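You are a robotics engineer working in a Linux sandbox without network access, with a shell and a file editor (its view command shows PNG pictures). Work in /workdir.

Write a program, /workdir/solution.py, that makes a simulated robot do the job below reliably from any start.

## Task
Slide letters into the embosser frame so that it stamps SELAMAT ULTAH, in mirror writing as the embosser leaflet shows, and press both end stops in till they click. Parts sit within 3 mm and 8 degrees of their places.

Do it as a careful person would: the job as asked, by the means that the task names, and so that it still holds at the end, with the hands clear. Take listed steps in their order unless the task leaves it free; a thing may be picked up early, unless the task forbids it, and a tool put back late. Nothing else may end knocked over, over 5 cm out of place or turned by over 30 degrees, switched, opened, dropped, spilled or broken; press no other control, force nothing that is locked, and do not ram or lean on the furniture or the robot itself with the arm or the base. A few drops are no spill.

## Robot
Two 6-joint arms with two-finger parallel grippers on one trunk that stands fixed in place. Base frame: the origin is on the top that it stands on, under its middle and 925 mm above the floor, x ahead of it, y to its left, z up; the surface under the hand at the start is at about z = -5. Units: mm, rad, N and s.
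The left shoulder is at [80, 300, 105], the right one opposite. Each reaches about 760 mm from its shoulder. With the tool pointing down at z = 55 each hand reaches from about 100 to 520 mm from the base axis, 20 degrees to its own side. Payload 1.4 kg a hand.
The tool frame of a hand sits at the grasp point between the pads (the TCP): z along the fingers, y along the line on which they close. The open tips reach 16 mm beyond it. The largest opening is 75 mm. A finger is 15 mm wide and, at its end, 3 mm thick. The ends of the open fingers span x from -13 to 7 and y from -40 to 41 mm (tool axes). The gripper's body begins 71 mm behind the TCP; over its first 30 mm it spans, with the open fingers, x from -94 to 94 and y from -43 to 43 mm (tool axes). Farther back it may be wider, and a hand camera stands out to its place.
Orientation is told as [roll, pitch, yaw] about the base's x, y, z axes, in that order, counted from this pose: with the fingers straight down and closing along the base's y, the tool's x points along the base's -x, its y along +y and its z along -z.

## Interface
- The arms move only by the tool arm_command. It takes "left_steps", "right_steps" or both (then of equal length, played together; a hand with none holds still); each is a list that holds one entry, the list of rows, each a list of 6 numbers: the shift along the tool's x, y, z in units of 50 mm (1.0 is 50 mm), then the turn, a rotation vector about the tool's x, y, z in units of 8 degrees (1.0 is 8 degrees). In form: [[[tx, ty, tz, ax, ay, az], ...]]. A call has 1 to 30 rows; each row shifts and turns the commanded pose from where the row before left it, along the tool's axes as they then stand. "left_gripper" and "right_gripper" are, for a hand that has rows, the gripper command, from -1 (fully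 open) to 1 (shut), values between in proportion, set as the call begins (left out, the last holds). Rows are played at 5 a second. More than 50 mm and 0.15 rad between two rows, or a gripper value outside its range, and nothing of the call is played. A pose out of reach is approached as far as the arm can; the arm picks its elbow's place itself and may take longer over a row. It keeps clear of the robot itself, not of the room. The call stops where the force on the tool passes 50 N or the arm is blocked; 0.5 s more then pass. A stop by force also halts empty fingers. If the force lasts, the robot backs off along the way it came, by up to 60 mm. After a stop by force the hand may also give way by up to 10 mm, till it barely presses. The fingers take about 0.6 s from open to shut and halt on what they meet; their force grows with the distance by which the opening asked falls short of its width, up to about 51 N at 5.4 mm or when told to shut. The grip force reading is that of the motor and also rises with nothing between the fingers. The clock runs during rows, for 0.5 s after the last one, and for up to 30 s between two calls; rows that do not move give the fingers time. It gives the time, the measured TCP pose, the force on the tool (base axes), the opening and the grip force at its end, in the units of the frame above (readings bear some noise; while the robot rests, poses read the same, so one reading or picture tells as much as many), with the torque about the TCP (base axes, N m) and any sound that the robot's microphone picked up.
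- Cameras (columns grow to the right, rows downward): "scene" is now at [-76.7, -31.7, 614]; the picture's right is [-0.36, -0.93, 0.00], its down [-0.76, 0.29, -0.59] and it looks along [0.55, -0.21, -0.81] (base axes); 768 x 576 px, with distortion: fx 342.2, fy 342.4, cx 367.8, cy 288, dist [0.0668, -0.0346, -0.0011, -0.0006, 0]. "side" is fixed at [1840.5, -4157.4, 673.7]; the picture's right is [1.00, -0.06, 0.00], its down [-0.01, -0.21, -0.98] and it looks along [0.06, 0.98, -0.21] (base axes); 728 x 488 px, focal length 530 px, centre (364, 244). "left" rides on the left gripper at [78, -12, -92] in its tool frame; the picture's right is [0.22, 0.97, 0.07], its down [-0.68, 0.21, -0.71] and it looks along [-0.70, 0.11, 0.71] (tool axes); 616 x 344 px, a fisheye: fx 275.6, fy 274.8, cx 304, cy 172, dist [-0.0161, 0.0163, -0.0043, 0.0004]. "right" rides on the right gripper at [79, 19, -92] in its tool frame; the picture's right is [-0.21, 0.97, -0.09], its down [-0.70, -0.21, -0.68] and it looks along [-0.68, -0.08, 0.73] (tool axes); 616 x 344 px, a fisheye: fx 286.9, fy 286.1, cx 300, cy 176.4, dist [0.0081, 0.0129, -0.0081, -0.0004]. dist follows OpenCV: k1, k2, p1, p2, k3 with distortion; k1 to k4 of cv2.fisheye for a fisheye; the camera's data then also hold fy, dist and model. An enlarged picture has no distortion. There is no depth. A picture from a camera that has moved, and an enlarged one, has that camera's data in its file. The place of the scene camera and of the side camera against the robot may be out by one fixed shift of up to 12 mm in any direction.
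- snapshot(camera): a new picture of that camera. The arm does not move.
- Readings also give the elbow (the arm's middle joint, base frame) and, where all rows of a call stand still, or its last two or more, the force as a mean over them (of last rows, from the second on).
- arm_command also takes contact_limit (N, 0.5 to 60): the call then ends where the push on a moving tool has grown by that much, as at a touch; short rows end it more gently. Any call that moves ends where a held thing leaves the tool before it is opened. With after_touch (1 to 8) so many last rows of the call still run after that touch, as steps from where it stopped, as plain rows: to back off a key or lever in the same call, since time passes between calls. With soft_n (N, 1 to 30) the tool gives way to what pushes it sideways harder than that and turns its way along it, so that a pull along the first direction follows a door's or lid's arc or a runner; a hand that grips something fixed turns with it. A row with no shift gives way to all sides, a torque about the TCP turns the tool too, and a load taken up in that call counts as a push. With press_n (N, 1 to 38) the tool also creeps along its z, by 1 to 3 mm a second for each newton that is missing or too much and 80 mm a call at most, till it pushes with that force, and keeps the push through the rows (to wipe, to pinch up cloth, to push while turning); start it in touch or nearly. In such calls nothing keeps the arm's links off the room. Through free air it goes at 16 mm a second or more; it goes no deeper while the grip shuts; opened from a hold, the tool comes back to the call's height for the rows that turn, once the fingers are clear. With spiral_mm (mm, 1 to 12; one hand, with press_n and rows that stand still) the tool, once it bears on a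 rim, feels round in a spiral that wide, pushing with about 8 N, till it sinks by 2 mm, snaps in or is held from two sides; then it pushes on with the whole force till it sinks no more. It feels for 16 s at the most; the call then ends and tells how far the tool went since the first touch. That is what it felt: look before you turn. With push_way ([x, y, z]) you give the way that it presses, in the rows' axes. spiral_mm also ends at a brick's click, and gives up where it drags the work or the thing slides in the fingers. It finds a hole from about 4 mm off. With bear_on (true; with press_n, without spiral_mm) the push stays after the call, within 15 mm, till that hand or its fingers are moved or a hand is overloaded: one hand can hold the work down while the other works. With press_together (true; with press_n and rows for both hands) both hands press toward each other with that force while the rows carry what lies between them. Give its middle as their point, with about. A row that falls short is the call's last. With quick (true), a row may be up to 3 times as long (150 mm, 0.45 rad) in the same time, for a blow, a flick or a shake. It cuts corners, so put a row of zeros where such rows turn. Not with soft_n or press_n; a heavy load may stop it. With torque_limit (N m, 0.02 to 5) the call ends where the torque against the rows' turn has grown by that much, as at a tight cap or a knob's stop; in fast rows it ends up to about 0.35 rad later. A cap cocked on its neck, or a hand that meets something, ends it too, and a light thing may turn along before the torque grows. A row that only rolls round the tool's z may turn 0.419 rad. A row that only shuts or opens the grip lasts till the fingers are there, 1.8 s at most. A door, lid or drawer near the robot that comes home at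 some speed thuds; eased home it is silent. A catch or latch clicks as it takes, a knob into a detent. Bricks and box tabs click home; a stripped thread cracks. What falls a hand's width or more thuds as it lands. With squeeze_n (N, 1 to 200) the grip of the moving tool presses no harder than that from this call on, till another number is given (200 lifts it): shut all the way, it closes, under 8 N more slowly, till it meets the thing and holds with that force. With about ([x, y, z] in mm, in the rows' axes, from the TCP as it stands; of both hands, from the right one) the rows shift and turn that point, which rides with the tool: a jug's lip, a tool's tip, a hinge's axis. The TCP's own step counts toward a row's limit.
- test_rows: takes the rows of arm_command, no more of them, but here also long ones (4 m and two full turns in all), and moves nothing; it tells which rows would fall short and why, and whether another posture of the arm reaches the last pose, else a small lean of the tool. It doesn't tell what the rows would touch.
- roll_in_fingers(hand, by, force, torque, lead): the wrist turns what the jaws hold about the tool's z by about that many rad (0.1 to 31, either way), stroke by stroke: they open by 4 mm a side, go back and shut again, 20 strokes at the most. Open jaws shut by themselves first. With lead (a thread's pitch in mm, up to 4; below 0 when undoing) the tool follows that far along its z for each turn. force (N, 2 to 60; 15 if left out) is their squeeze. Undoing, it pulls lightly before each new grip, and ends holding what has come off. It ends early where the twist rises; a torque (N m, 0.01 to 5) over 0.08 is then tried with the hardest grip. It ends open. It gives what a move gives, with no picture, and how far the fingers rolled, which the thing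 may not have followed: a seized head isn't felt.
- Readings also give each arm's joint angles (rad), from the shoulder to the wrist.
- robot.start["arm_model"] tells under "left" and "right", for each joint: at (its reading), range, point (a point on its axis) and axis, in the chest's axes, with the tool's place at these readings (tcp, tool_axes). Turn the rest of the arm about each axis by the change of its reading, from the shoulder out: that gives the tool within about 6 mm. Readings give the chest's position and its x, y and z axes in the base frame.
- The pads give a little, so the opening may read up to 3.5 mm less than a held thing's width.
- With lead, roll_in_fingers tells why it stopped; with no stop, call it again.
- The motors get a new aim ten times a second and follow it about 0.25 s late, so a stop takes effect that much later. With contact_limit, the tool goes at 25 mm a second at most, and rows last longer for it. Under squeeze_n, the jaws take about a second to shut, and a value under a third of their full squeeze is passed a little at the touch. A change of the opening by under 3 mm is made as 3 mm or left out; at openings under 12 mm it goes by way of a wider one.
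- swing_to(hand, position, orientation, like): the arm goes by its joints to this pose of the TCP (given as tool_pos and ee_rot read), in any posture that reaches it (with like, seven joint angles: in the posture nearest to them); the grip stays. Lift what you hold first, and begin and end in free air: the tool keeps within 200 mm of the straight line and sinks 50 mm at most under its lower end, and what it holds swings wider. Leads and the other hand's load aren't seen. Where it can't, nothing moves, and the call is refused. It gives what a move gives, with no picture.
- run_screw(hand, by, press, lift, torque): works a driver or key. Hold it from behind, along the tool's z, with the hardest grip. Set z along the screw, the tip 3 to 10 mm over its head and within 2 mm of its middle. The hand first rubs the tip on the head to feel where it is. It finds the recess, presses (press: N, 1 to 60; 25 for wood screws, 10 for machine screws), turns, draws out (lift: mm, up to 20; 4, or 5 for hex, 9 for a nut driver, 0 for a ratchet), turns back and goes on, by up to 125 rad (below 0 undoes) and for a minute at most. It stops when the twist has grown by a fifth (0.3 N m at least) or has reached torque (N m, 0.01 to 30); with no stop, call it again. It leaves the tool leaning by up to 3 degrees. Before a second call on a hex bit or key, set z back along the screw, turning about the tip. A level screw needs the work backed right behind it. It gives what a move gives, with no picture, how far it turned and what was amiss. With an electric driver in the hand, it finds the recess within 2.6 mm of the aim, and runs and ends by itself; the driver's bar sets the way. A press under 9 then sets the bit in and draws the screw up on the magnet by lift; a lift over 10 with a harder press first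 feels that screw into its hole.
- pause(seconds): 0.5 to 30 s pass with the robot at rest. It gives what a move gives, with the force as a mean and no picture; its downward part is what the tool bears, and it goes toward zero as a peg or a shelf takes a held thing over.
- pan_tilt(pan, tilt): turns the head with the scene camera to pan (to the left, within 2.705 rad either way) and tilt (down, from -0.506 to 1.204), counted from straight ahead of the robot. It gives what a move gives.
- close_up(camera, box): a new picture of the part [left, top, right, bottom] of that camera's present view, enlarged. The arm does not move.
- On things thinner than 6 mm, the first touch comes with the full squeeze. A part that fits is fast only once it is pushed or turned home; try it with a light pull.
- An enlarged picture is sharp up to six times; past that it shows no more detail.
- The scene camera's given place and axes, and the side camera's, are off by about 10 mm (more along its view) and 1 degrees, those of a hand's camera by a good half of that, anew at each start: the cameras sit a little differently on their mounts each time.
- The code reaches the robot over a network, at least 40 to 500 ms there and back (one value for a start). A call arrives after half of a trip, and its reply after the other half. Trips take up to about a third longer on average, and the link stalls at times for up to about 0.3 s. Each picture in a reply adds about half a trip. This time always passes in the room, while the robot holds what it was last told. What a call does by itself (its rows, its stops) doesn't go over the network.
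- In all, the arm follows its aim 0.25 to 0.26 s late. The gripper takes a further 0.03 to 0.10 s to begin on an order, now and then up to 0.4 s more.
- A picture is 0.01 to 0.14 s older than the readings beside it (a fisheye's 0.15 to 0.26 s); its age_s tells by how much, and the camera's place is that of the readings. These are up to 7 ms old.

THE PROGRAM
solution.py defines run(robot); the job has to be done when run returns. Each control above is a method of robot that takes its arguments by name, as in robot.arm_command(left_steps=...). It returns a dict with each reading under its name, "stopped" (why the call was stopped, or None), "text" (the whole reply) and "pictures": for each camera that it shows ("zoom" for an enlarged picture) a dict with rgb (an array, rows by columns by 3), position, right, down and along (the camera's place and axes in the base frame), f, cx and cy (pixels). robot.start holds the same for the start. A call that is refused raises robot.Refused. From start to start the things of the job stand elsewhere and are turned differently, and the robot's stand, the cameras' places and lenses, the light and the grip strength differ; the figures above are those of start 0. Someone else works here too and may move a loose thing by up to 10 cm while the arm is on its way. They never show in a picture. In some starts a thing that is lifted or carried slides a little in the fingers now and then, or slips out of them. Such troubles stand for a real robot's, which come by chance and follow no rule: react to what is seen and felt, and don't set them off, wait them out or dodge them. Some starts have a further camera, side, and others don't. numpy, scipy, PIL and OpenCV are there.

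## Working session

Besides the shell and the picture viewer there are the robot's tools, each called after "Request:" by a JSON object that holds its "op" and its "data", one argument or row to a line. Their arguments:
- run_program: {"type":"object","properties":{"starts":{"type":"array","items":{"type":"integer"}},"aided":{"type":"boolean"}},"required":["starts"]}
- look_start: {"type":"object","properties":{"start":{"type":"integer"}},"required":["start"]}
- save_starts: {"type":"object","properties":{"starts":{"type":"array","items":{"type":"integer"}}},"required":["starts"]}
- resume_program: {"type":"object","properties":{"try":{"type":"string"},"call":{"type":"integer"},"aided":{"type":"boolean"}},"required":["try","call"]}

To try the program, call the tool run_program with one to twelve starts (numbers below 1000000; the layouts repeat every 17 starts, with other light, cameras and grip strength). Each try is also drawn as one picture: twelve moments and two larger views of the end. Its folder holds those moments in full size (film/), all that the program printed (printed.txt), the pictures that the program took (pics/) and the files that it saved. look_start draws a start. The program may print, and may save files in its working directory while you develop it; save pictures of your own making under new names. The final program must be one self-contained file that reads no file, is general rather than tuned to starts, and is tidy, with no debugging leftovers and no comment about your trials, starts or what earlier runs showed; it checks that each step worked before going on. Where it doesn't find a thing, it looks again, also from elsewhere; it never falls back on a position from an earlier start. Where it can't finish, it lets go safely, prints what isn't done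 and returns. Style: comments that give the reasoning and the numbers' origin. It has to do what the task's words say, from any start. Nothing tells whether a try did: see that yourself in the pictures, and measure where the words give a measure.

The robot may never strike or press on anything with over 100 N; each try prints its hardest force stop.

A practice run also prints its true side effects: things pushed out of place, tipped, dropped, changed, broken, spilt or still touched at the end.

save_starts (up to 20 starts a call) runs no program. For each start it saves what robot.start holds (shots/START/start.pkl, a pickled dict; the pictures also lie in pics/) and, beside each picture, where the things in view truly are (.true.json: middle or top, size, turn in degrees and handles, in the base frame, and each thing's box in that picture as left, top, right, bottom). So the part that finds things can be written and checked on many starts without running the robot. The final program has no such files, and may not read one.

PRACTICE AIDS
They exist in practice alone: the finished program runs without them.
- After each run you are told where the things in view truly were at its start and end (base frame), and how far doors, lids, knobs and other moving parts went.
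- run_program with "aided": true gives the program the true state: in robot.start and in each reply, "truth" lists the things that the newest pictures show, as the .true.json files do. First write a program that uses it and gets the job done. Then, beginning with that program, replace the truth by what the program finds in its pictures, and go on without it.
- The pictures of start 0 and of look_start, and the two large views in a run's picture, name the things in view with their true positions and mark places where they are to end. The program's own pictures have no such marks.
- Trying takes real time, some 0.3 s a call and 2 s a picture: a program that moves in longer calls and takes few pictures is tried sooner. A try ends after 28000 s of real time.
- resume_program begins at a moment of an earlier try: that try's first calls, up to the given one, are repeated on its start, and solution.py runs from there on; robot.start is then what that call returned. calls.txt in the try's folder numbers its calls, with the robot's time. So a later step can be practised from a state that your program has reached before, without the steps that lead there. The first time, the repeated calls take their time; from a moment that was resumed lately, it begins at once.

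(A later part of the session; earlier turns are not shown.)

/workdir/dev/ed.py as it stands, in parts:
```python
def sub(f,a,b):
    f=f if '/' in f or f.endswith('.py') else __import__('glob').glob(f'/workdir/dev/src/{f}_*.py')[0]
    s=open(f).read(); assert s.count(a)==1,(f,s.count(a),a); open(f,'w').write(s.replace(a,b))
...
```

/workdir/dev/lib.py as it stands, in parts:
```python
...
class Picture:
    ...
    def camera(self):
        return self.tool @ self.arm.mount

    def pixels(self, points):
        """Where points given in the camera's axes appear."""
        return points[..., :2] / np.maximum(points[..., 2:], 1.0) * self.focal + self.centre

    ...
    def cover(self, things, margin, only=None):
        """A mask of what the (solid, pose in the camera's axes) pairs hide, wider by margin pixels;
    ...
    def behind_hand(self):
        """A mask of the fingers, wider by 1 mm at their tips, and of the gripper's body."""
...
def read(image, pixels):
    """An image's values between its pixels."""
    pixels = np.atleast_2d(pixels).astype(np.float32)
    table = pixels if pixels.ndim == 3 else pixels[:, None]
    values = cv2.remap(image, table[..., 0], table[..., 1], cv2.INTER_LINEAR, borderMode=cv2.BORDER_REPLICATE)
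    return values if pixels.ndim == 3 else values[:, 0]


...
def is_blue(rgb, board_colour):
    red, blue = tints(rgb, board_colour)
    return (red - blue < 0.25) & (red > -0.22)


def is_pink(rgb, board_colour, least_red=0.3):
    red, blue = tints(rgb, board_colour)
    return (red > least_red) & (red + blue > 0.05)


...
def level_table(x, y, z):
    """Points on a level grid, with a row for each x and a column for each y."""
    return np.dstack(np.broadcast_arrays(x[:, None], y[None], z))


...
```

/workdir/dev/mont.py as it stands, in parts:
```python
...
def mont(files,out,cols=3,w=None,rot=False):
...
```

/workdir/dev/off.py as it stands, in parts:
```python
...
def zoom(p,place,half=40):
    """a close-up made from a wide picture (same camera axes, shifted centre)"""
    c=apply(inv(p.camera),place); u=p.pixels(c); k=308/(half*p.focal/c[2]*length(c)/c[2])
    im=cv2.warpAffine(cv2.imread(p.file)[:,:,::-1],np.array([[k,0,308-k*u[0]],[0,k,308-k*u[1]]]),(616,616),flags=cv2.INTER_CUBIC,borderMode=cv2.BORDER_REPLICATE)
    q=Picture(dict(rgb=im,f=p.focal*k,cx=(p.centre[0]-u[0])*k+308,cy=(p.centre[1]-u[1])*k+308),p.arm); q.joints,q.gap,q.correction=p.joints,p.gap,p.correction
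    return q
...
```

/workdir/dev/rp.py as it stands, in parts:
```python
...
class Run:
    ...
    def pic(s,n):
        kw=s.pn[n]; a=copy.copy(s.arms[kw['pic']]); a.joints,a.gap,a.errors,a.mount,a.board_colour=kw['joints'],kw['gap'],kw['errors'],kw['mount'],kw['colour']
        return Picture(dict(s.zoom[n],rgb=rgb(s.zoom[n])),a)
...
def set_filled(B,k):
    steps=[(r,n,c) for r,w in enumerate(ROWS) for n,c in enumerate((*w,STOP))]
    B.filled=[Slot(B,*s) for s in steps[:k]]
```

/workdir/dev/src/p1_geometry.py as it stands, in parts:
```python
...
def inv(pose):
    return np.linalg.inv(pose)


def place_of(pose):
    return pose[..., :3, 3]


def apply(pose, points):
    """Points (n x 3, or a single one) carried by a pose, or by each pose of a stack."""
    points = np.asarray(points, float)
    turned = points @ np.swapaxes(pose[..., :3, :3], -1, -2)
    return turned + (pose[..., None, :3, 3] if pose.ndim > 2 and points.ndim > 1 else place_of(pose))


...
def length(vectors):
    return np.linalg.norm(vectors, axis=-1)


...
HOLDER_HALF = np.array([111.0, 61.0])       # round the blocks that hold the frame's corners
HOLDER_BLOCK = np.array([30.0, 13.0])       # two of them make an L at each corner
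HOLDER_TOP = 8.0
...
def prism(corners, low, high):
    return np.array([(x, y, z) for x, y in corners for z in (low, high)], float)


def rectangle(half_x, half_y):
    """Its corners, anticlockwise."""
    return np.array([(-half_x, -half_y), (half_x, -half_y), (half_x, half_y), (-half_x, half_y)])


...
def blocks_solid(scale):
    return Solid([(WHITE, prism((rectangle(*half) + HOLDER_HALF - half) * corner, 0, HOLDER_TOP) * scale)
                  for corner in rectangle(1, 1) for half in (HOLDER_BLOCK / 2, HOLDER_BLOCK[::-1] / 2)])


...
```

```bash
cd /workdir/dev; cat src/p7_job.py
```

```text
# ---------------------------------------------------------------------------------------------
# Fetching parts
# ---------------------------------------------------------------------------------------------

# Tool poses for the right arm, mirrored for the left, as x, y, z, yaw and tilt in degrees. They lie
# between the arms' lanes, which is free at any start, and vary each joint enough to calibrate it.
SURVEY = [(300, -250, 130, -40, 0), (370, -200, 110, 30, 10), (300, -150, 130, 115, 0), (340, -50, 110, 80, 18),
          (250, -50, 130, 35, 0), (370, -80, 115, -10, 12)]
PARKED = (215, -300, 128, 0, 0)
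HELD_VIEW = ([0, 0, 35], 0.5)   # takes in a held part and half of the frame under it


def posture(arm, x, y, z, yaw, tilt):
    side = -np.sign(arm.base[Y])
    pose = shift(x, side * y, z) @ turn(Z, side * yaw * DEG) @ FINGERS_DOWN @ turn(Y, -tilt * DEG)
    return np.clip(arm.solve(pose), JOINT_LOW, JOINT_HIGH)


def survey(arm, raised):
    """Calibrates an arm's camera, takes it over the board, raised by so much, and parks it. Returns the pictures."""
    arm.find_command()
    mounted = arm.calibrate_mount()
    pictures = [arm.look_around()]
    for view in (*np.add(SURVEY, [0, 0, raised, 0, 0]), PARKED):
        goal = posture(arm, *view)
        arm.follow(list(np.linspace(arm.joints, goal, int(np.abs(goal - arm.joints).max() / 0.11) + 2)[1:]), rest=2)
        mounted = mounted or arm.calibrate_mount()
        pictures.append(arm.look_around())
    if not mounted:
        raise Trouble(f"the {arm.name} camera doesn't show its fingers")
    return pictures


class Bench:
    """Keeps track of the loose parts and fetches them. One arm works at a time; the other is parked."""

    def __init__(self, board, arms):
        self.board, self.arms, self.loose = board, arms, []
        self.planner = Planner(board, arms, self.loose)
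        self.working, self.searches = None, 0
        self.latest = self.carried = None       # plans: the one last made, and that of what the hand holds

    def travel(self, arm, joints):
        if self.working is not arm:
            self.park()
        self.working, joints = arm, np.clip(joints, JOINT_LOW, JOINT_HIGH)
        step = to_step(inv(arm.tool) @ arm.true_pose(joints))
        if length(step[:3]) < 20 and length(step[3:]) < 0.25:
            arm.move(arm.true_pose(joints))
        else:
            arm.follow(self.planner.route(arm, joints), rest=2)

    def park(self):
        if self.working:
            self.travel(self.working, posture(self.working, *PARKED))
        self.working = None

    def step_aside(self, arm):
        """Raises and turns a hand a little, for another view of what is under it."""
        tools = shift(z=10) @ arm.tool @ turn(Z, np.array([0.4, -0.4, 0]))
        good = (arm.leeway(tools) > 0) & (self.planner.clearance(arm, tools, arm.gap) > 8)
        arm.move(tools[good.argmax() if good.any() else -1], rest=2)

    def note(self, part):
        """Enters a part just seen, in place of whatever was believed to be there."""
        self.forget(part)
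        self.loose.append(part)

    def forget(self, part):
        self.loose[:] = [other for other in self.loose
                         if length(other.middle - part.middle) > (25 if other.kind == part.kind else 15)]

    def knows(self, kinds):
        """Whether loose parts of all these kinds are known. A tile on its side may be any letter."""
        known = Counter(part.kind for part in self.loose)
        missing = Counter(kinds) - known
        return not missing[STOP] and sum(missing.values()) <= known[BLANK]

    def scan(self, arm, on_table=True):
        """Identifies all that is new in the view of a hand. Returns the picture of that view."""
        wide = arm.look_around()
        eye, new = place_of(wide.camera), []
        for place in spot_parts(wide, self.board, self.loose, on_table)[:14]:
            if all(length(np.cross(part.middle - eye, unit(place - eye))) > 18 for part in new):
                part = identify(arm.look_at(place, 100), self.board, place)
                if part and self.board.beyond_frame(part.middle) > 5:
                    new.append(part)
                    self.note(part)
        return wide

    def view_of(self, point, yaw):
        """The nearer arm, and a posture in which its camera looks down on a point, turned by about
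        this yaw from the arm's heading."""
        arm = min(self.arms, key=lambda each: length(point - each.base))
        heading = np.arctan2(*(point - arm.base)[1::-1])
        radii, heights, yaws, tilts = grid(np.arange(180, 560, 30), [100, 128], yaw * np.array([0, 0.5, 1]),
                                           np.arange(0, 31, 10) * DEG)
        tools = (shift(*arm.base[:2]) @ turn(Z, heading) @ shift(radii, 0, heights) @ turn(Z, yaws)
                 @ FINGERS_DOWN @ turn(Y, -tilts))
        # The best view is 15 degrees ahead of the tool's z, well clear of the fingers.
        rays = unit(apply(inv(tools), point) - place_of(arm.mount))
        costs = (length(rays - [-0.26, 0, 0.97]) + 0.3 * np.abs(yaws - yaw) + 0.5 * tilts - heights / 500
                 + np.interp(arm.leeway(tools), [0, 0.06], [0.15, 0], left=10)
                 + np.maximum(15 - self.planner.clearance(arm, tools, arm.gap), 0))
        return arm, arm.joints_for(tools[costs.argmin()])

    def search(self, kinds=None):
        """Looks the board over. If kinds are given it looks until such parts are known, also on the
        table round the board, and last on the frame. Each search looks from other sides than the last."""
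        yaw, spread = ((0.0, 0.55), (0.0, 1.05), (1.3, 0.9), (-1.3, 0.9))[self.searches % 4]
        views = [(x, y * spread) for k, x in enumerate((0.8, 0.27, -0.27, -0.8)) for y in ((-1, 1), (1, -1))[k % 2]]
        points = [apply(self.board.middle, [*(view * self.board.half), 0]) for view in views]
        round_frame = list(apply(self.board.frame, prism(rectangle(70, 40)[[0, 3, 2, 1]], 0, 0)[::2])) if kinds else []
        if self.working and self.working.base[Y] > 0:
            points, round_frame = points[::-1], round_frame[::-1]
        self.searches += 1
        pictures = []
        for point in points + round_frame:
            if kinds and self.knows(kinds):
                return
            arm, joints = self.view_of(point, yaw)
            self.travel(arm, joints)
            pictures.append(self.scan(arm, on_table=bool(kinds)))
        fallen = kinds and not self.knows(kinds) and find_fallen(pictures, self.board, self.loose)
        if fallen:
            self.note(fallen)

    def plan(self, kind, places):
        """The next move toward having a part of this kind at these poses in the frame."""
        for _ in range(6):
            # What has fallen onto the frame is cleared off first. A tile on its side may be the missing letter.
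            kinds = (FALLEN, kind) if kind == STOP else (FALLEN, kind, BLANK)
            for sought in kinds:
                parts = [part for part in self.loose if part.kind == sought]
                best = min([self.planner.direct(part, places) for part in parts] + [Plan(np.inf)], key=lambda plan: plan.cost)
                if best.cost > 4:
                    for plan in (self.planner.indirect(part, places) for part in parts):
                        best = plan if plan.cost + 3 * (best.release is None) < best.cost else best
                if best.arm:
                    return best
            self.loose[:] = [part for part in self.loose if part.kind not in kinds]
            self.search([kind])
        raise Impasse(f"no {kind} is to be found where it can be grasped")

    def fetch(self, kind, places):
        """Picks up a part so that it can go to these poses. Returns the plan by which it is held."""
        seen = None
        for _ in range(20):
            plan = self.latest = self.plan(kind, places)
            arm, hover = plan.arm, shift(z=HOVER) @ plan.tool
            step = to_step(inv(arm.tool) @ hover)
            if plan.part is not seen or length(step[:3]) > 15 or length(step[3:]) > 0.2:
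                # The part may have been moved since it was seen, so the grasp is planned anew on a last look.
                self.travel(arm, arm.joints_for(hover))
                arm.set_gap(width_in(plan.part, plan.grip) + OPENING_MARGIN)
                seen = plan.part if plan.part.kind == FALLEN else self.look_again(arm, plan.part)
                if not seen:
                    self.planner.failed.append(plan)
                continue
            seen = None
            plan = self.pick(plan)
            if plan.release is None:
                return plan
            self.put_down(plan)
        raise Trouble(f"the {kind} can't be brought into a grip for the frame")

    def look_again(self, arm, part):
        """Replaces what is believed of a part by what is seen in its place. Returns that, if anything."""
        self.forget(part)
        picture = arm.look_at(part.middle, 100)
        seen = identify(picture, self.board, part.middle)
        if not seen or seen.kind not in STROKES:
            seen = still_lying(picture, self.board, part) or seen
        if seen:
            self.note(seen)
        else:
            self.scan(arm)
        return seen

    def pick(self, plan):
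        """Grasps and lifts a part. Returns the plan with the grip as it came out."""
        arm, width = plan.arm, width_in(plan.part, plan.grip)
        hover = shift(z=HOVER) @ plan.tool
        if length(place_of(arm.tool) - place_of(hover)) > 4:
            arm.move(hover)
        arm.settle(plan.tool, 2.0, 1.0)
        # The closing fingers centre and square the part, so only a miss along the pads remains.
        miss = from_step(to_step(inv(plan.tool) @ arm.tool) * [1, 0, 1, 0, 1, 0])
        self.forget(plan.part)
        self.carried = plan._replace(tool=plan.tool @ miss, grip=plan.grip @ miss)
        arm.set_gap(0)
        if plan.part.kind == FALLEN:
            self.lift_off_frame(self.carried)
        else:
            arm.rise(HOVER)
            if not width - 5 < arm.gap < width + 4:
                raise Trouble(f"the fingers hold {arm.gap:.1f} mm, not the {plan.part.kind}'s {width:.1f}")
        return self.carried

    def lift_off_frame(self, plan):
        """Lifts a fallen part, drawing it to the left in case its foot is under the lips. The frame
        is light; if it comes along all the same, it is set down again."""
        arm, grasped = plan.arm, plan.arm.tool
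        pulled = arm.pressing(grasped, -1.5 * self.board.frame[:3, X])
        arm.move(pulled, shift(z=12) @ pulled, shift(z=HOVER) @ grasped, speed=30, free=False)
        if not arm.holding:
            raise Trouble("the fingers have missed the fallen part")
        frame = self.board.find_frame(arm.look(*HELD_VIEW), plan.part.solid, arm.tool @ inv(plan.grip))
        if frame is None or (frame - self.board.frame)[Z, 3] > 6:
            arm.move(grasped, speed=30, free=False)
            self.release()
            raise Trouble("the frame isn't seen to stay in its seat")

    @staticmethod
    def in_hand(picture, plan):
        """The grip in which a part is truly held, or None if it isn't seen near the planned one.
        It can only slide and turn along the pads."""
        tool = inv(plan.arm.mount)
        # The pads give by 0.6 mm each.
        held = plan.part.solid.among([(fingers_solid(width_in(plan.part, plan.grip) + 1.2), plan.grip)])
        pose, share = locate(picture, held, tool @ inv(plan.grip), None, [2, 0.5, 2, 0.015, 0.03, 0.015],
                             tool @ shift(*PAD_MIDDLE))
        return inv(pose) @ tool if share > 0.4 else None

    def release(self):
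        """Lets go, and shuts the fingers above the part: it can hang crosswise between open ones."""
        arm = self.carried.arm
        arm.let_go(arm.gap + OPENING_MARGIN)
        arm.rise(HOVER)
        arm.set_gap(0)
        if arm.holding:
            raise Trouble(f"the {self.carried.part.kind} hasn't left the fingers")
        self.carried = None

    def put_down(self, plan):
        arm, corners = plan.arm, plan.part.solid.corners
        tool = plan.release @ plan.grip
        self.travel(arm, arm.joints_for(shift(z=HOVER) @ tool))
        grip = self.in_hand(arm.look(FINGERTIPS, 0.35), plan)
        held = inv(plan.grip if grip is None else grip)
        tool = shift(z=apply(plan.release, corners)[:, Z].min() - apply(tool @ held, corners)[:, Z].min()) @ tool
        arm.move(tool, speed=60, free=False)
        self.release()
        self.look_again(arm, Part(plan.part.kind, tool @ held, self.board))

    def recover(self):
        """After a trouble: frees the working hand, puts what it still holds back, and looks round."""
        arm, plan = self.working, self.carried
        if arm is None:
            return
        if self.latest:
            self.planner.failed.append(self.latest)
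        arm.find_command()
        if apply(arm.tool, FINGERTIPS)[Z] < self.board.top + FILLED_TOP * self.board.scale[Z] + 15:
            arm.rise(HOVER)
        if plan and arm.holding:
            self.put_down(plan if plan.release is not None else plan._replace(release=plan.tool @ inv(plan.grip)))
        self.latest = self.carried = None
        self.scan(arm)
```

```bash
cd /workdir/dev; cat src/p8_set.py
```

```text
# ---------------------------------------------------------------------------------------------
# Setting the parts in the frame
# ---------------------------------------------------------------------------------------------

# Leaning like this, a part dips its near left corner about 3 mm into the pocket before its
# underside meets the far rim or a lip.
LEAN = turn(Y, -7 * DEG) @ turn(X, 10 * DEG)
PRESS_GAP = 12.0                # both fingertips still stand on an end stop


class Slot:
    """A part's way along a channel, from the pocket to its home, as poses in the frame's axes."""

    def __init__(self, board, row, number, kind):
        self.kind, self.solid = kind, board.solids[kind]
        self.pocket = board.in_channel(row, ROW_START[row] + POCKET[X] / 2)
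        self.home = self.pocket if kind == STOP else board.in_channel(row, ROW_END[row] - TILE_BODY[X] * (number + 0.5))
        self.way = (self.home - self.pocket)[X, 3]
        self.short = self.way       # how much of that way the part still has to go
        self.entered = False        # whether the part may be in the channel

    @property
    def now(self):
        return self.home @ shift(-self.short)


class Setter:
    """Puts parts into the frame. The frame has 2 mm of play in its seat and each posture bends an
    arm differently, so it is sighted anew for each step."""

    def __init__(self, arms):
        self.arms, self.filled = arms, []
        self.board = self.bench = None

    @property
    def steps_left(self):
        steps = [(row, number, kind) for row, word in enumerate(ROWS) for number, kind in enumerate((*word, STOP))]
        return steps[len(self.filled):]

    @property
    def depth(self):
        return CHANNEL_DEPTH * self.board.scale[Z]

    @property
    def clicked(self):
        return any(arm.heard_click for arm in self.arms)

    def get_bearings(self):
        """Finds the board, the frame and the loose parts, and calibrates the arms on them."""
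        if self.bench:
            self.bench.park()
        for raised in (0, 25, 50):
            try:
                self.board = Board([picture for arm in self.arms for picture in survey(arm, raised)], self.arms, self.filled)
                break
            except Trouble as trouble:
                print(f"Looking again: {trouble}.")
        else:
            raise Impasse("the embosser frame isn't to be found in its seat on the board")
        self.bench = Bench(self.board, self.arms)
        self.bench.search()

    def withdraw(self):
        """Puts down whatever is held and takes the hands clear."""
        for _ in range(3 if self.bench else 0):
            try:
                if self.bench.carried or not all(arm.command_known for arm in self.arms):
                    self.bench.recover()
                self.bench.park()
                return
            except Trouble as trouble:
                print(f"On withdrawing: {trouble}.")

    # Looking

    def find_in_channel(self, picture, frame, slot):
        """How far short of its home a part stands on the channel's floor; None if it isn't seen there."""
        view = inv(picture.camera) @ frame @ slot.now
        upper = slot.solid.above(self.depth + 1).among([(other.solid, inv(slot.now) @ other.home) for other in self.filled
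                                                        if length(place_of(other.home - slot.now)) < 60])
        (pose, share), (_, on_rim) = (locate(picture, upper, view @ shift(z=z), picture.behind_hand(),
                                             [3, 1, 1, 0.02, 0.02, 0.05]) for z in (0, self.depth))
        # The way to the part's top is seen far better than its distance, which the floor gives.
        top = np.array([0, 0, body_of(slot.kind)[Z] * self.board.scale[Z]])
        eye, seen = place_of(inv(view)), apply(inv(view) @ pose, top)
        x, y, _ = eye + (seen - eye) * (top - eye)[Z] / (seen - eye)[Z]
        level = (seen - top)[Z] < 0.6 * self.depth and length(to_step(inv(view) @ pose)[3:]) < 7 * DEG
        within = abs(y) < 2 and -4 < slot.short - x < slot.way + 4
        return slot.short - x if level and within and share > max(0.45, on_rim - 0.1) else None

    def sight_held(self, plan):
        """The frame's pose, and the grip as it is now: a part may slide in the fingers."""
        picture = plan.arm.look(*HELD_VIEW)
        grip = self.bench.in_hand(picture, plan) if plan.arm.holding else None
        if grip is None:
            raise Trouble(f"the {plan.part.kind} isn't in the fingers as it was grasped")
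        frame = self.board.find_frame(picture, plan.part.solid, picture.tool @ inv(grip))
        if frame is None:
            raise Trouble("the frame isn't seen in its place")
        return frame, grip

    def sight_part(self, arm, slot):
        """Notes where a part stands in its channel, and returns the frame's pose."""
        for again in range(3):
            if again:
                self.bench.step_aside(arm)
            picture = arm.look_at(apply(self.board.frame @ slot.now, [0, 0, 10]), 150)
            frame = self.board.find_frame(picture, slot.solid, self.board.frame @ slot.now)
            short = None if frame is None else self.find_in_channel(picture, frame, slot)
            if short is not None:
                slot.short = short
                self.bench.forget(Part(slot.kind, frame @ slot.now, self.board))
                return frame
        # A tile that has been under the lips mustn't be picked up, as the frame would come with it.
        slot.entered = frame is None or slot.short < slot.way - 4
        raise Trouble(f"the {slot.kind} isn't seen standing in the channel")

    # Handling

    def drop_in(self, plan, slot):
        """Stands the held part in a pocket. The arm can't hit half a millimetre, so the part is
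        dipped in leaning, drawn into the pocket's near left corner, and righted as it goes down."""
        arm, depth, pocket = plan.arm, self.depth, slot.pocket
        underside = slot.solid.corners[slot.solid.corners[:, Z] == 0]
        # It comes down 4 mm to the left, clear of the letter beside an end stop's pocket.
        above = pocket @ shift(-4, 4, depth + 7) @ LEAN
        self.bench.travel(arm, arm.joints_for(shift(z=16) @ self.board.frame @ above @ plan.grip))
        frame, grip = self.sight_held(plan)
        slot.entered, slot.short = True, slot.way

        def tool(x, y, z, lean=np.eye(4), force=(0, 0, 0)):
            return arm.pressing(frame @ pocket @ shift(x, y, z) @ lean @ grip, frame[:3, :3] @ force)

        def held():
            return inv(frame @ pocket) @ arm.tool @ inv(grip)

        for _ in range(6):
            arm.move(frame @ above @ grip, speed=50)
            frame, grip = self.sight_held(plan)
            # Its middle is about level with the rim at the touch; 3 mm more make sure of that.
            arm.move(tool(4, 4, depth + 6, LEAN), tool(4, 4, depth - 3, LEAN), speed=30, free=False)
            touch = held()[Z, 3]
            # The whole board slides from about 5 N on, so the sideways pushes stay well under that.
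            arm.move(tool(-1, 2, touch, LEAN, (-1.5, -0.5, -0.3)), tool(-1, 0, touch, LEAN, (-1, -1.5, -0.3)),
                     tool(-1, 0, touch - 3.5, force=(-0.7, -0.7, -0.3)), tool(0, 0, 0, force=(-0.3, -0.3, -3.5)),
                     speed=30, rest=2, free=False)
            seen = self.board.find_frame(arm.look(*HELD_VIEW), slot.solid, arm.tool @ inv(grip))
            frame = frame if seen is None else seen
            # Heights are measured to about 0.7 mm.
            if apply(held(), underside)[:, Z].max() < depth - 1.5 and abs(held()[Y, 3]) < 4 or self.clicked:
                # Fingertips that reach into the pocket would wedge in it as they open.
                tips = apply(inv(frame @ pocket) @ arm.tool, fingers_solid(arm.gap).corners)[:, Z].min()
                if tips < depth + 1.5:
                    arm.rise(depth + 2.5 - tips)
                self.bench.release()
                return
            # In case it is in after all, its foot is drawn from under the lips before it is lifted.
            pulled = arm.pressing(arm.tool, -frame[:3, X])
            arm.move(pulled, shift(z=depth + 3 - held()[Z, 3]) @ pulled, speed=30, free=False)
        raise Trouble(f"the {slot.kind} doesn't go into the pocket")

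    def slide(self, slot):
        """Pushes a tile home with the shut fingertips. Held in the fingers it would wedge under
        the lips, as the soft wrist gives way."""
        behind = slot.home @ shift(-TILE_BODY[X] * self.board.scale[X] / 2, 0, self.depth + 4)

        def tool(short, up=0.0):
            return frame @ behind @ shift(-short, 0, up) @ pusher

        for _ in range(4):
            frame = self.board.frame
            arm, pusher = self.bench.planner.pusher(frame @ behind @ shift(-slot.short - 8), frame @ behind)
            self.bench.travel(arm, arm.joints_for(tool(slot.short + 8, HOVER)))
            arm.set_gap(0)
            frame = self.sight_part(arm, slot)
            arm.move(tool(slot.short + 8, HOVER / 2), rest=0, free=False)
            arm.settle(tool(slot.short + 7), 3.0, 1.5)
            # In stages, so that a tile that sticks is noticed before the board is dragged along.
            for goal in np.linspace(slot.short, 0, int(abs(slot.short) / 25) + 2)[1:]:
                arm.move(tool(goal), speed=60, rest=0, free=False)
                slot.short = min(slot.short, -(inv(frame @ behind) @ arm.tool @ inv(pusher))[X, 3])
                if slot.short > goal + 8:
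                    break
            arm.move(arm.pressing(tool(slot.short), 1.5 * frame[:3, X]), speed=30, free=False)
            arm.move(tool(slot.short + 6), tool(slot.short + 10, HOVER), speed=60, free=False)
            self.sight_part(arm, slot)
            if slot.short < 1.3:
                return
        raise Trouble(f"the {slot.kind} sticks {slot.short:.0f} mm short of its place")

    def press(self, slot):
        """Presses the end stop that stands in its pocket home with the fingertips, till it clicks.
        Pressed off its middle it tilts and sticks, so the fingers are spread, and move on between tries."""
        top = apply(slot.home, [0, 0, STOP_BODY[Z] * self.board.scale[Z]])
        arm, presser = self.bench.planner.presser(apply(self.board.frame, top))
        for aside in (0, 2, -2):
            self.bench.travel(arm, arm.joints_for(shift(z=HOVER) @ presser))
            arm.set_gap(PRESS_GAP)
            tool = self.sight_part(arm, slot) @ inv(self.board.frame) @ presser @ shift(aside)
            arm.settle(shift(z=5) @ tool, 1.5, 2.0)
            arm.move(shift(z=-1) @ tool, speed=30, free=False)
            touch = arm.tool
            # Push fits take up to about 25 N; the robot stops at 50. An easy one clicks as it is dropped in.
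            for force in (14, 26, 38):
                arm.move(arm.pressing(touch, [0, 0, -force]), speed=50, rest=2, free=False)
                if self.clicked:
                    break
            arm.move(touch, shift(z=HOVER) @ touch, speed=60, free=False)
            if self.clicked:
                return
        raise Trouble("the end stop doesn't click")

    def fill(self, slot):
        """Brings a part home, taking up after each trouble from where things then stand."""
        self.bench.planner.failed.clear()
        for attempt in range(12):
            try:
                if attempt:
                    slot.entered &= not (self.bench.carried and self.bench.carried.arm.holding)
                    self.bench.recover()
                if attempt in (5, 9):
                    self.get_bearings()
                if not slot.entered:
                    if attempt:
                        # A part that has got lost may lie in the way.
                        self.bench.search([kind for _, _, kind in self.steps_left])
                    pocket = self.board.frame @ slot.pocket
                    plan = self.bench.fetch(slot.kind, [pocket, pocket @ LEAN])
                    for arm in self.arms:
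                        arm.heard_click = False
                    self.drop_in(plan, slot)
                if slot.kind == STOP:
                    self.press(slot)
                else:
                    self.slide(slot)
                self.filled.append(slot)
                return
            except Trouble as trouble:
                print(f"Trying again: {trouble}.")
        raise Impasse(f"the {slot.kind} can't be set")


def run(robot):
    setter = Setter([Arm(robot, name) for name in ("right", "left")])
    try:
        setter.get_bearings()
        for step in setter.steps_left:
            setter.fill(Slot(setter.board, *step))
    except (Trouble, Impasse) as trouble:
        print(f"Giving up: {trouble}.")
    setter.withdraw()
    missing = [f"{kind} of {ROWS[row]}" for row, _, kind in setter.steps_left]
    print("Not done: " + ", ".join(missing) if missing else "All letters are set and both end stops have clicked.")
```

```bash
cd /workdir/dev; cat ed.py ds.py rp.py; cat hooks.py; cat mkdrop.py; PYTHONPATH=. python - <<'E'
from ed import *
sub('p1','HOLDER_BLOCK = np.array([30.0, 13.0])','HOLDER_BLOCK = np.array([38.0, 13.0])')
sub('p7','''        round_frame = list(apply(self.board.frame, prism(rectangle(70, 40)[[0, 3, 2, 1]], 0, 0)[::2])) if kinds else []
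''','''        round_frame = [apply(self.board.frame, [x, y, 0]) for x, y in rectangle(70, 40)[::-1] if kinds]
''')
E
python build.py hooks.py; time python t_fall.py
```

```text
def sub(f,a,b):
    f=f if '/' in f or f.endswith('.py') else __import__('glob').glob(f'/workdir/dev/src/{f}_*.py')[0]
    s=open(f).read(); assert s.count(a)==1,(f,s.count(a),a); open(f,'w').write(s.replace(a,b))
def between(f,a,b,new):
    """replaces from the start of a up to (not including) b; b None = to the end"""
    f=__import__('glob').glob(f'/workdir/dev/src/{f}_*.py')[0]
    s=open(f).read(); assert s.count(a)==1,(f,s.count(a),a); i=s.index(a); j=len(s) if b is None else s.index(b,i+1)
    open(f,'w').write(s[:i]+new+s[j:])
"""dataset of askew identifications with the truth"""
from rp import *
def truth_at(R,n):
    """true parts (name, middle in the calibrated frame, tilt, yaw) as last seen up to call n"""
    if not hasattr(R,'T'):
        f=next(t for k in sorted(R.truth) for t in R.truth[k] if t['name']=='embosser frame')
        R.T=R.board.frame@inv(shift(*f['centre'][:2],f['foot_top_z'][0])@turn(Z,f['yaw']*DEG))
    return [(t['name'].split()[1].upper() if 'tile' in t['name'] else STOP,apply(R.T,t['centre']),t['tilt'],t['yaw']) for t in R.truth.get(n,[]) if 'tile' in t['name'] or t['name']=='end stop']
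def cases(run,starts,askew=True):
    for st in starts:
        R=Run(run,st); nb=[n for n,kw in R.notes if 'board' in kw]+[10**6]
        for k in R.ids:
            if k.get('askew',False)!=askew or k['fit']>nb[1]-40: continue
            kw=R.pn[k['fit']]; a=R.arms[kw['pic']]; eye=place_of(a.true_pose(kw['joints'],kw['errors'])@kw['mount'])
            set_filled(R.board,k.get('filled',0))
            T=[t for t in truth_at(R,k['fit']) if not any(length(t[1]-apply(q,[0,0,9]))<6 for _,q in R.board.set_parts)]
            d=[length(np.cross(t[1]-eye,unit(k['place']-eye))) for t in T]
            yield st,R,k,(T[np.argmin(d)] if T and min(d)<20 else None)
def verdict(B,kind,pose,t):
    if kind is None: return 'miss' if t else 'none'
    if t is None: return 'PHANTOM'
    m=apply(pose,[0,0,(9 if kind==STOP else 11)*B.scale[2]]); tilt=np.arccos(np.clip(pose[2,2],-1,1))/DEG
    dt=abs(tilt-t[2]) if kind!=STOP else min(abs(tilt-t[2]),abs(180-tilt-t[2]))
    return 'ok' if length(m-t[1])<7 and dt<12 and kind in(t[0],BLANK) else 'WRONG'
if __name__=='__main__':
    import sys; from mont import mont
    C=Counter(); ims={}; seen=set()
    for st,R,k,t in cases(17,(0,1,5,6,7,13,16,3)):
        v=verdict(R.board,k['kind'],k['pose'],t); C[st,v]+=1
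        key=(st,v,tuple((t[1] if t else k['place'])[:2]//25))
        if v!='none' and key not in seen:
            seen.add(key); im=cv2.imread(R.zoom[k['fit']]['file'])
            for u,w in np.array(k['pixels'],float).reshape(-1,2): cv2.circle(im,(int(u),int(w)),2,(0,255,0),-1)
            im=cv2.resize(im[::-1,::-1][100:516,100:516],(160,160),interpolation=cv2.INTER_AREA)
            cv2.putText(im,f"{st}:{k['fit']} {v[:3]} {t and t[2]}",(2,12),0,0.42,(0,255,255),1); ims.setdefault(v,[]).append(im)
    print(sorted(C.items()),{k:len(v) for k,v in ims.items()})
    mont(ims['PHANTOM'][:30]+ims['WRONG'][:20]+ims['miss'][:20],'/workdir/view/a.png',10)
"""replay: pictures of a hooked run"""
from logs import *; from lib import *; import lib, copy
from off import FakeRobot, draw, label
class Run:
    def __init__(s,run,start):
        s.L=L=load(run,start); R=FakeRobot(L[0][3]); s.arms={n:Arm(R,n) for n in('left','right')}
        s.zoom={n:r['pictures']['zoom'] for n,name,kw,r,_ in L if name=='close_up' and 'pictures' in r}
        s.notes=[(n,kw) for n,name,kw,r,_ in L if name=='note']
        s.pn={n:kw for n,kw in s.notes if 'pic' in kw}
        s.board=B=Board.__new__(Board); B.__dict__.update(next(kw['board'] for n,kw in s.notes if 'board' in kw))
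        B.solids={k:part_solid(k,B.scale) for k in (*STROKES,STOP,BLANK,FALLEN)}
        B.holder=holder_solid(B.scale); B.filled=[]
        s.ids=[kw for n,kw in s.notes if 'place' in kw]
        s.truth={n:r['truth'] for n,name,kw,r,_ in L if r.get('truth')}
    def pic(s,n):
        kw=s.pn[n]; a=copy.copy(s.arms[kw['pic']]); a.joints,a.gap,a.errors,a.mount,a.board_colour=kw['joints'],kw['gap'],kw['errors'],kw['mount'],kw['colour']
        return Picture(dict(s.zoom[n],rgb=rgb(s.zoom[n])),a)
def S6(pose): return to_step(pose)/[1,1,1,DEG,DEG,DEG]
def set_filled(B,k):
    steps=[(r,n,c) for r,w in enumerate(ROWS) for n,c in enumerate((*w,STOP))]
    B.filled=[Slot(B,*s) for s in steps[:k]]
# dev hooks: log what is seen
def _hook(robot):
    global LOG, find_fallen, fit, identify, locate
    robot=Rec(robot); np.set_printoptions(precision=1,suppress=True,linewidth=200)
    lf=open('dev.txt','w')
    def LOG(*a): print(f'[{robot.n}]',*a,file=lf,flush=True)
    look=Arm.look
    def look2(s,*a):
        p=look(s,*a); p.n=robot.n; robot.note(pic=s.name,joints=s.joints,gap=s.gap,errors=s.errors,mount=s.mount,colour=s.board_colour); return p
    Arm.look=look2
    fol=Arm.follow
    def fol2(s,path,*a,**k):
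        j=s.joints; fol(s,path,*a,**k); robot.note(move=s.name,j0=j,path=np.array(path),joints=s.joints,bias=s.bias,db=s.dead_band,free=k.get('free',True),cmd=s.command)
    Arm.follow=fol2
    f0=fit
    def fit(p,shape,pose,*a):
        r=f0(p,shape,pose,*a)
        if not _hook.quiet:
            _hook.best.append((shape,float(r[1]),r[0]))
            robot.note(fit=p.n,cls=len(shape.points)>900 and 'frame' or 'part',pixels=Edges(p,shape,r[0],a[0]).pixels.astype(np.float16),share=r[1],pose=r[0],guess=pose)
        return r
    _hook.quiet=False; _hook.best=[]; i0=identify
    ff=find_fallen
    def find_fallen(ps,b,known):
        r=ff(ps,b,known); LOG('fallen',r and apply(inv(b.frame),r.middle)); robot.note(fallen=[p.n for p in ps],filled=len(b.filled),known=[(q.kind,q.pose) for q in known]); return r
    def identify(p,b,place):
        _hook.quiet=True; r=i0(p,b,place); _hook.quiet=False
        robot.note(fit=p.n,place=place,filled=len(b.filled),kind=r and r.kind,pose=r and r.pose,pixels=Edges(p,r.solid,inv(p.camera)@r.pose).pixels.astype(np.float32) if r else [])
        LOG('identify',place,*((r.kind,r.middle,round(yaw_of(r.pose)/DEG),round(r.pose[2,2],2)) if r else ('-',))); return r
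    bi=Board.__init__
    def bi2(s,p,a,f):
        bi(s,p,a,f); robot.note(board={k:v for k,v in s.__dict__.items() if isinstance(v,(np.ndarray,float))})
        LOG('board',to_step(s.seat)[:3],round(yaw_of(s.seat)/DEG,1),s.scale.round(3).tolist(),'leaflet',to_step(inv(s.middle)@s.leaflet)[1].round(),'corr',np.std([q.correction for q in p],0)/[1,1,1,DEG,DEG,DEG])
        for q in a: LOG(q.name,q.errors[:6]/DEG,q.errors[6:9])
    Board.__init__=bi2
    pk=Bench.pick
    def pk2(s,plan):
        LOG('pick',plan.part.kind,plan.arm.name,place_of(plan.tool),'tilt',round(-np.arcsin(plan.tool[2,0])/DEG),'cost',round(plan.cost,1),'to','frame' if plan.release is None else place_of(plan.release)); r=pk(s,plan); LOG('  gap',plan.arm.gap); return r
    Bench.pick=pk2
    def rel(s,pose):
        r=min((inv(s.board.in_channel(k,ROW_START[k]+POCKET[X]/2))@pose for k in(0,1)),key=lambda q:abs(q[1,3])); return S6(r)
    b0=locate
    def locate(*a):
        r=b0(*a); _hook.last.append(r); return r
    _hook.last=[]
    sh=Setter.sight_held
    def sh2(s,plan):
        k=()
        _hook.last=[]; a=plan.arm; robot.note(held=robot.n+1,kind=plan.part.kind,grip=plan.grip,sunk=k,filled=len(s.filled))
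        try: f,g=sh(s,plan,*k)
        except Trouble: LOG('  held FAIL',a.gap,_shares()); raise
        LOG('  held','slip',S6(plan.grip@inv(g))[[0,2,4]],'frame',S6(inv(s.board.frame)@f)[:3],'rel',rel(s,inv(f)@a.tool@inv(g)),'F',a.reply[a.name+'_ft_force'],_shares()); return f,g
    Setter.sight_held=sh2
    def _shares(): return [round(float(q[1]),2) for q in _hook.last]
    ic=Setter.find_in_channel
    def ic2(s,p,f,slot):
        r=ic(s,p,f,slot); robot.note(chan=p.n,kind=slot.kind,short=slot.short,filled=len(s.filled)); _hook.last=_hook.last[-3:]
        LOG('  part',slot.kind,p.arm.name,r if r is None else round(r,1),S6(inv(inv(p.camera)@f@slot.now)@_hook.last[-2][0]),_shares()); return r
    Setter.find_in_channel=ic2
    sf=Board.find_frame
    def sf2(s,*a):
        r=sf(s,*a)
        if r is None: LOG('  NO FRAME',_shares()[-1])
        elif __import__('sys')._getframe(1).f_code.co_name=='drop_in':
            q=a[0].arm; s.board=s; LOG('  dip',rel(s,inv(r)@a[2]),'depth',round(7*s.scale[2],1),'tips',round(apply(inv(r)@q.tool,fingers_solid(q.gap).corners)[:,2].min()-20*s.board.scale[2],1),'F',q.reply[q.name+'_ft_force'],_shares()[-1])
        return r
    Board.find_frame=sf2
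    se=Bench.search
    def se2(s,w=None): LOG('search',w,s.searches); se(s,w); LOG('known',''.join(sorted(p.kind[0] for p in s.loose)))
    Bench.search=se2
    pr=Planner.presser
    def pr2(s,p):
        r=pr(s,p); LOG('presser',r[0].name,'tilt',round(np.arccos(min(1,-r[1][2,2]))/DEG),'yaw',round(yaw_of(r[1]@FINGERS_DOWN)/DEG),'leeway',round(r[0].leeway(r[1]),2)); return r
    Planner.presser=pr2
    tk=Arm._take
    def tk2(s,r):
        tk(s,r)
        for l in r['text'].split('\n'):
            if l.startswith('heard'): LOG(l,r[s.name+'_ft_force'])
    Arm._take=tk2
    ti=Trouble.__init__
    def ti2(s,*a): ti(s,*a); LOG('TROUBLE',*a)
    Trouble.__init__=ti2
    return robot
def S6(pose): return to_step(pose)/[1,1,1,DEG,DEG,DEG]
_run0=run
def run(robot):
    try: _run0(_hook(robot))
    except Exception as e:
        import traceback; LOG(traceback.format_exc()); print('CRASH',repr(e))
"""mkdrop.py start start ...: writes drop.py, a hook that lets parts fall at these (saved) starts"""
import sys,pickle
keys={}
for s in sys.argv[1:]:
    st=pickle.load(open(f'/workdir/shots/{s}/start.pkl','rb')); keys[round(st['pictures']['left']['f'],1),round(st['pictures']['right']['f'],1)]=int(s)
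open('/workdir/dev/drop.py','w').write(f'_DROPS={keys!r}\n'+'''
_run1=run
def run(robot):
    P=robot.start['pictures']; key=_DROPS.get((round(P['left']['f'],1),round(P['right']['f'],1)))
    if key is not None:
        rng=np.random.default_rng(key+SEED); done=set(); di=Setter.drop_in
        def di2(s,plan,slot):
            k=len(s.filled)
            if k in done or k<2 or (rng.random()>0.6 and slot.kind!=STOP): done.add(k); return di(s,plan,slot)
            done.add(k); a=plan.arm; B=s.board; mode=rng.choice(['frame','frame','high','low','route'])
            above=B.frame@slot.pocket@shift(-4,4,s.depth+7)@LEAN
            if mode=='route':
                path=s.bench.planner.route(a,a.joints_for(shift(z=16)@above@plan.grip)); a.follow(path[:rng.integers(1,len(path)+1)])
            elif mode=='frame':
                for _ in range(50):
                    t=B.frame@shift(rng.uniform(-100,80),rng.uniform(-55,55),FILLED_TOP*B.scale[2]+15)@turn(Z,rng.uniform(-1,1))@plan.grip
                    if a.leeway(t)>0 and s.bench.planner.clearance(a,t[None],20)>5: s.bench.travel(a,a.joints_for(t)); break
            else:
                s.bench.travel(a,a.joints_for(shift(z=16)@above@plan.grip))
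                if mode=='low': a.move(above@plan.grip,speed=50); slot.entered=True; slot.short=slot.way
            LOG('DROP',slot.kind,mode); a.set_gap(a.gap+8); a.set_gap(0); a.command_known=False
            raise Trouble('dropped')
        Setter.drop_in=di2
    _run1(robot)
'''.replace('SEED',__import__('os').environ.get('SEED','0')))
print(keys)
9 403 9 score 0.73 views 4.0 [-38.1 -22.9  28.3] [('T', array([-42.2, -19.5,  23. ]), 16)] 0.8
9 435 8 score 0.62 views 4.0 [-41.9 -19.1  21.7] [('T', array([-42.2, -19.5,  23. ]), 16)] 0.6
9 483 8 score 0.79 views 3.0 [-40.  -22.9  28.3] [('T', array([-42.2, -19.5,  23. ]), 16)] 0.6
9 506 8 score 0.71 views 3.0 [-40.  -24.8  30. ] [('T', array([-42.2, -19.5,  23. ]), 16)] 0.6
9 564 8 score 0.69 views 2.1 [-43.8 -30.5  33.3] [('T', array([-42.2, -19.5,  23. ]), 16)] 0.6
0 540 10 score 0.55 views 4.0 [55.9 -6.5 36.5] [('L', array([56., -2., 34.]), 52)] 0.9
0 830 13 score -0.00 views 1.0 [-135.5  -81.7   10.7] [('A', array([29. , -1.5, 33. ]), 102)] 1.2
13 650 2 score -0.00 views 1.0 [-115.7  -69.8    7.7] [('A', array([-47.2, -22.2,  19. ]), 0), ('stop', array([-48.9,  53.9,  12. ]), 56)] 0.2
13 700 19 score 0.77 views 18.9 [-45.9  53.3  13.9] [('stop', array([-48.9,  53.9,  12. ]), 56)] 1.6
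1 273 1 score 0.00 views 1.0 [-112.3  -67.7    9.2] [('A', array([12.7, 22.5, 23. ]), 125), ('A', array([-63.6,  21.5,  21. ]), 0)] 0.1
0 35 8 score 0.03 views 3.0 [-103.2  -53.8   12.9] [('S', array([-79.6,  25.4,  55. ]), 12)] 0.6
1 35 6 score -0.00 views 1.0 [-112.3  -67.7   18.4] [] 0.5
3 35 8 score -0.00 views 1.0 [ 22.3 -76.9  44.1] [] 0.6
5 35 6 score -0.00 views 1.7 [ -1.9 -54.7  44.8] [] 0.5
6 35 8 score 0.02 views 3.0 [-96.9 -50.5  10.1] [] 0.6
7 35 8 score 0.02 views 3.0 [-91.1 -46.5   9.2] [] 0.7
9 35 8 score -0.00 views 1.0 [ 32.4 -72.5  36.6] [] 0.6
11 35 8 score -0.00 views 1.7 [-28.9 -68.7  35.7] [] 0.6
13 35 8 score 0.02 views 3.0 [ 86.3 -47.8  10.8] [] 0.6
16 35 8 score 0.02 views 4.0 [-92.1 -48.    7.9] [] 0.6
3 363 5 score -0.00 views 1.0 [-127.5  -76.9   40.1] [] 0.4
7 300 12 score 0.00 views 0.0 [-117.1  -70.6    9.2] [] 1.2
real	0m21.026s
user	0m19.858s
sys	0m1.349s
```

```bash
cd /workdir/dev; cat > t_vote.py <<'E'
from ds import *; from mont import mont
ims=[]
for run,st,a,b,k in [(17,0,830,900,11)]:
    R=Run(run,st); B=R.board; set_filled(B,k)
    ns=[n for n in R.pn if a<=n<=b and R.zoom[n]['f']<400]
    print(ns,[kw.get('filled') for n,kw in R.notes if 'place' in kw and a<=n<=b][:3])
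    ps=[R.pic(n) for n in ns]
    ps.sort(key=lambda p:length(place_of(p.camera-B.frame)[:2])-0.5*p.camera[2,3])
    for p in ps[:6]:
        print(place_of(inv(B.frame)@p.camera).round())
        view,bc=inv(p.camera),p.arm.board_colour; per_mm=p.focal/length(place_of(view@B.frame))
        pink=cv2.morphologyEx(is_pink(p.rgb,bc,0).astype(np.uint8),cv2.MORPH_OPEN,np.ones((7,7)))
        new=1.0-p.cover([(s,view@q) for s,q in [(blocks_solid(B.scale),B.seat),*B.set_parts]],per_mm)
        vote=np.where(pink|is_blue(p.rgb,bc),-1,new)*(1.0-p.behind_hand())
        px=p.pixels(apply(view@B.frame,level_table(np.arange(-140,140,.9),np.arange(-80,80,.9),25)*B.scale))
        ims+=[np.ascontiguousarray(np.rot90(x).astype(np.uint8)) for x in (read(p.rgb,px)[...,::-1],np.dstack([read(vote,px)*127+128]*3))]
mont(ims,'/workdir/view/a.png',4)
E
python t_vote.py
```

```text
[839, 843, 854, 857, 860, 864, 871, 881, 888, 891, 892, 895, 898] [11, 11, 11]
[ 28. -68. 211.]
[ 48.  70. 115.]
[-40.  72. 106.]
[-5. 78. 81.]
[-44.  75.  78.]
[53. 80. 72.]
```

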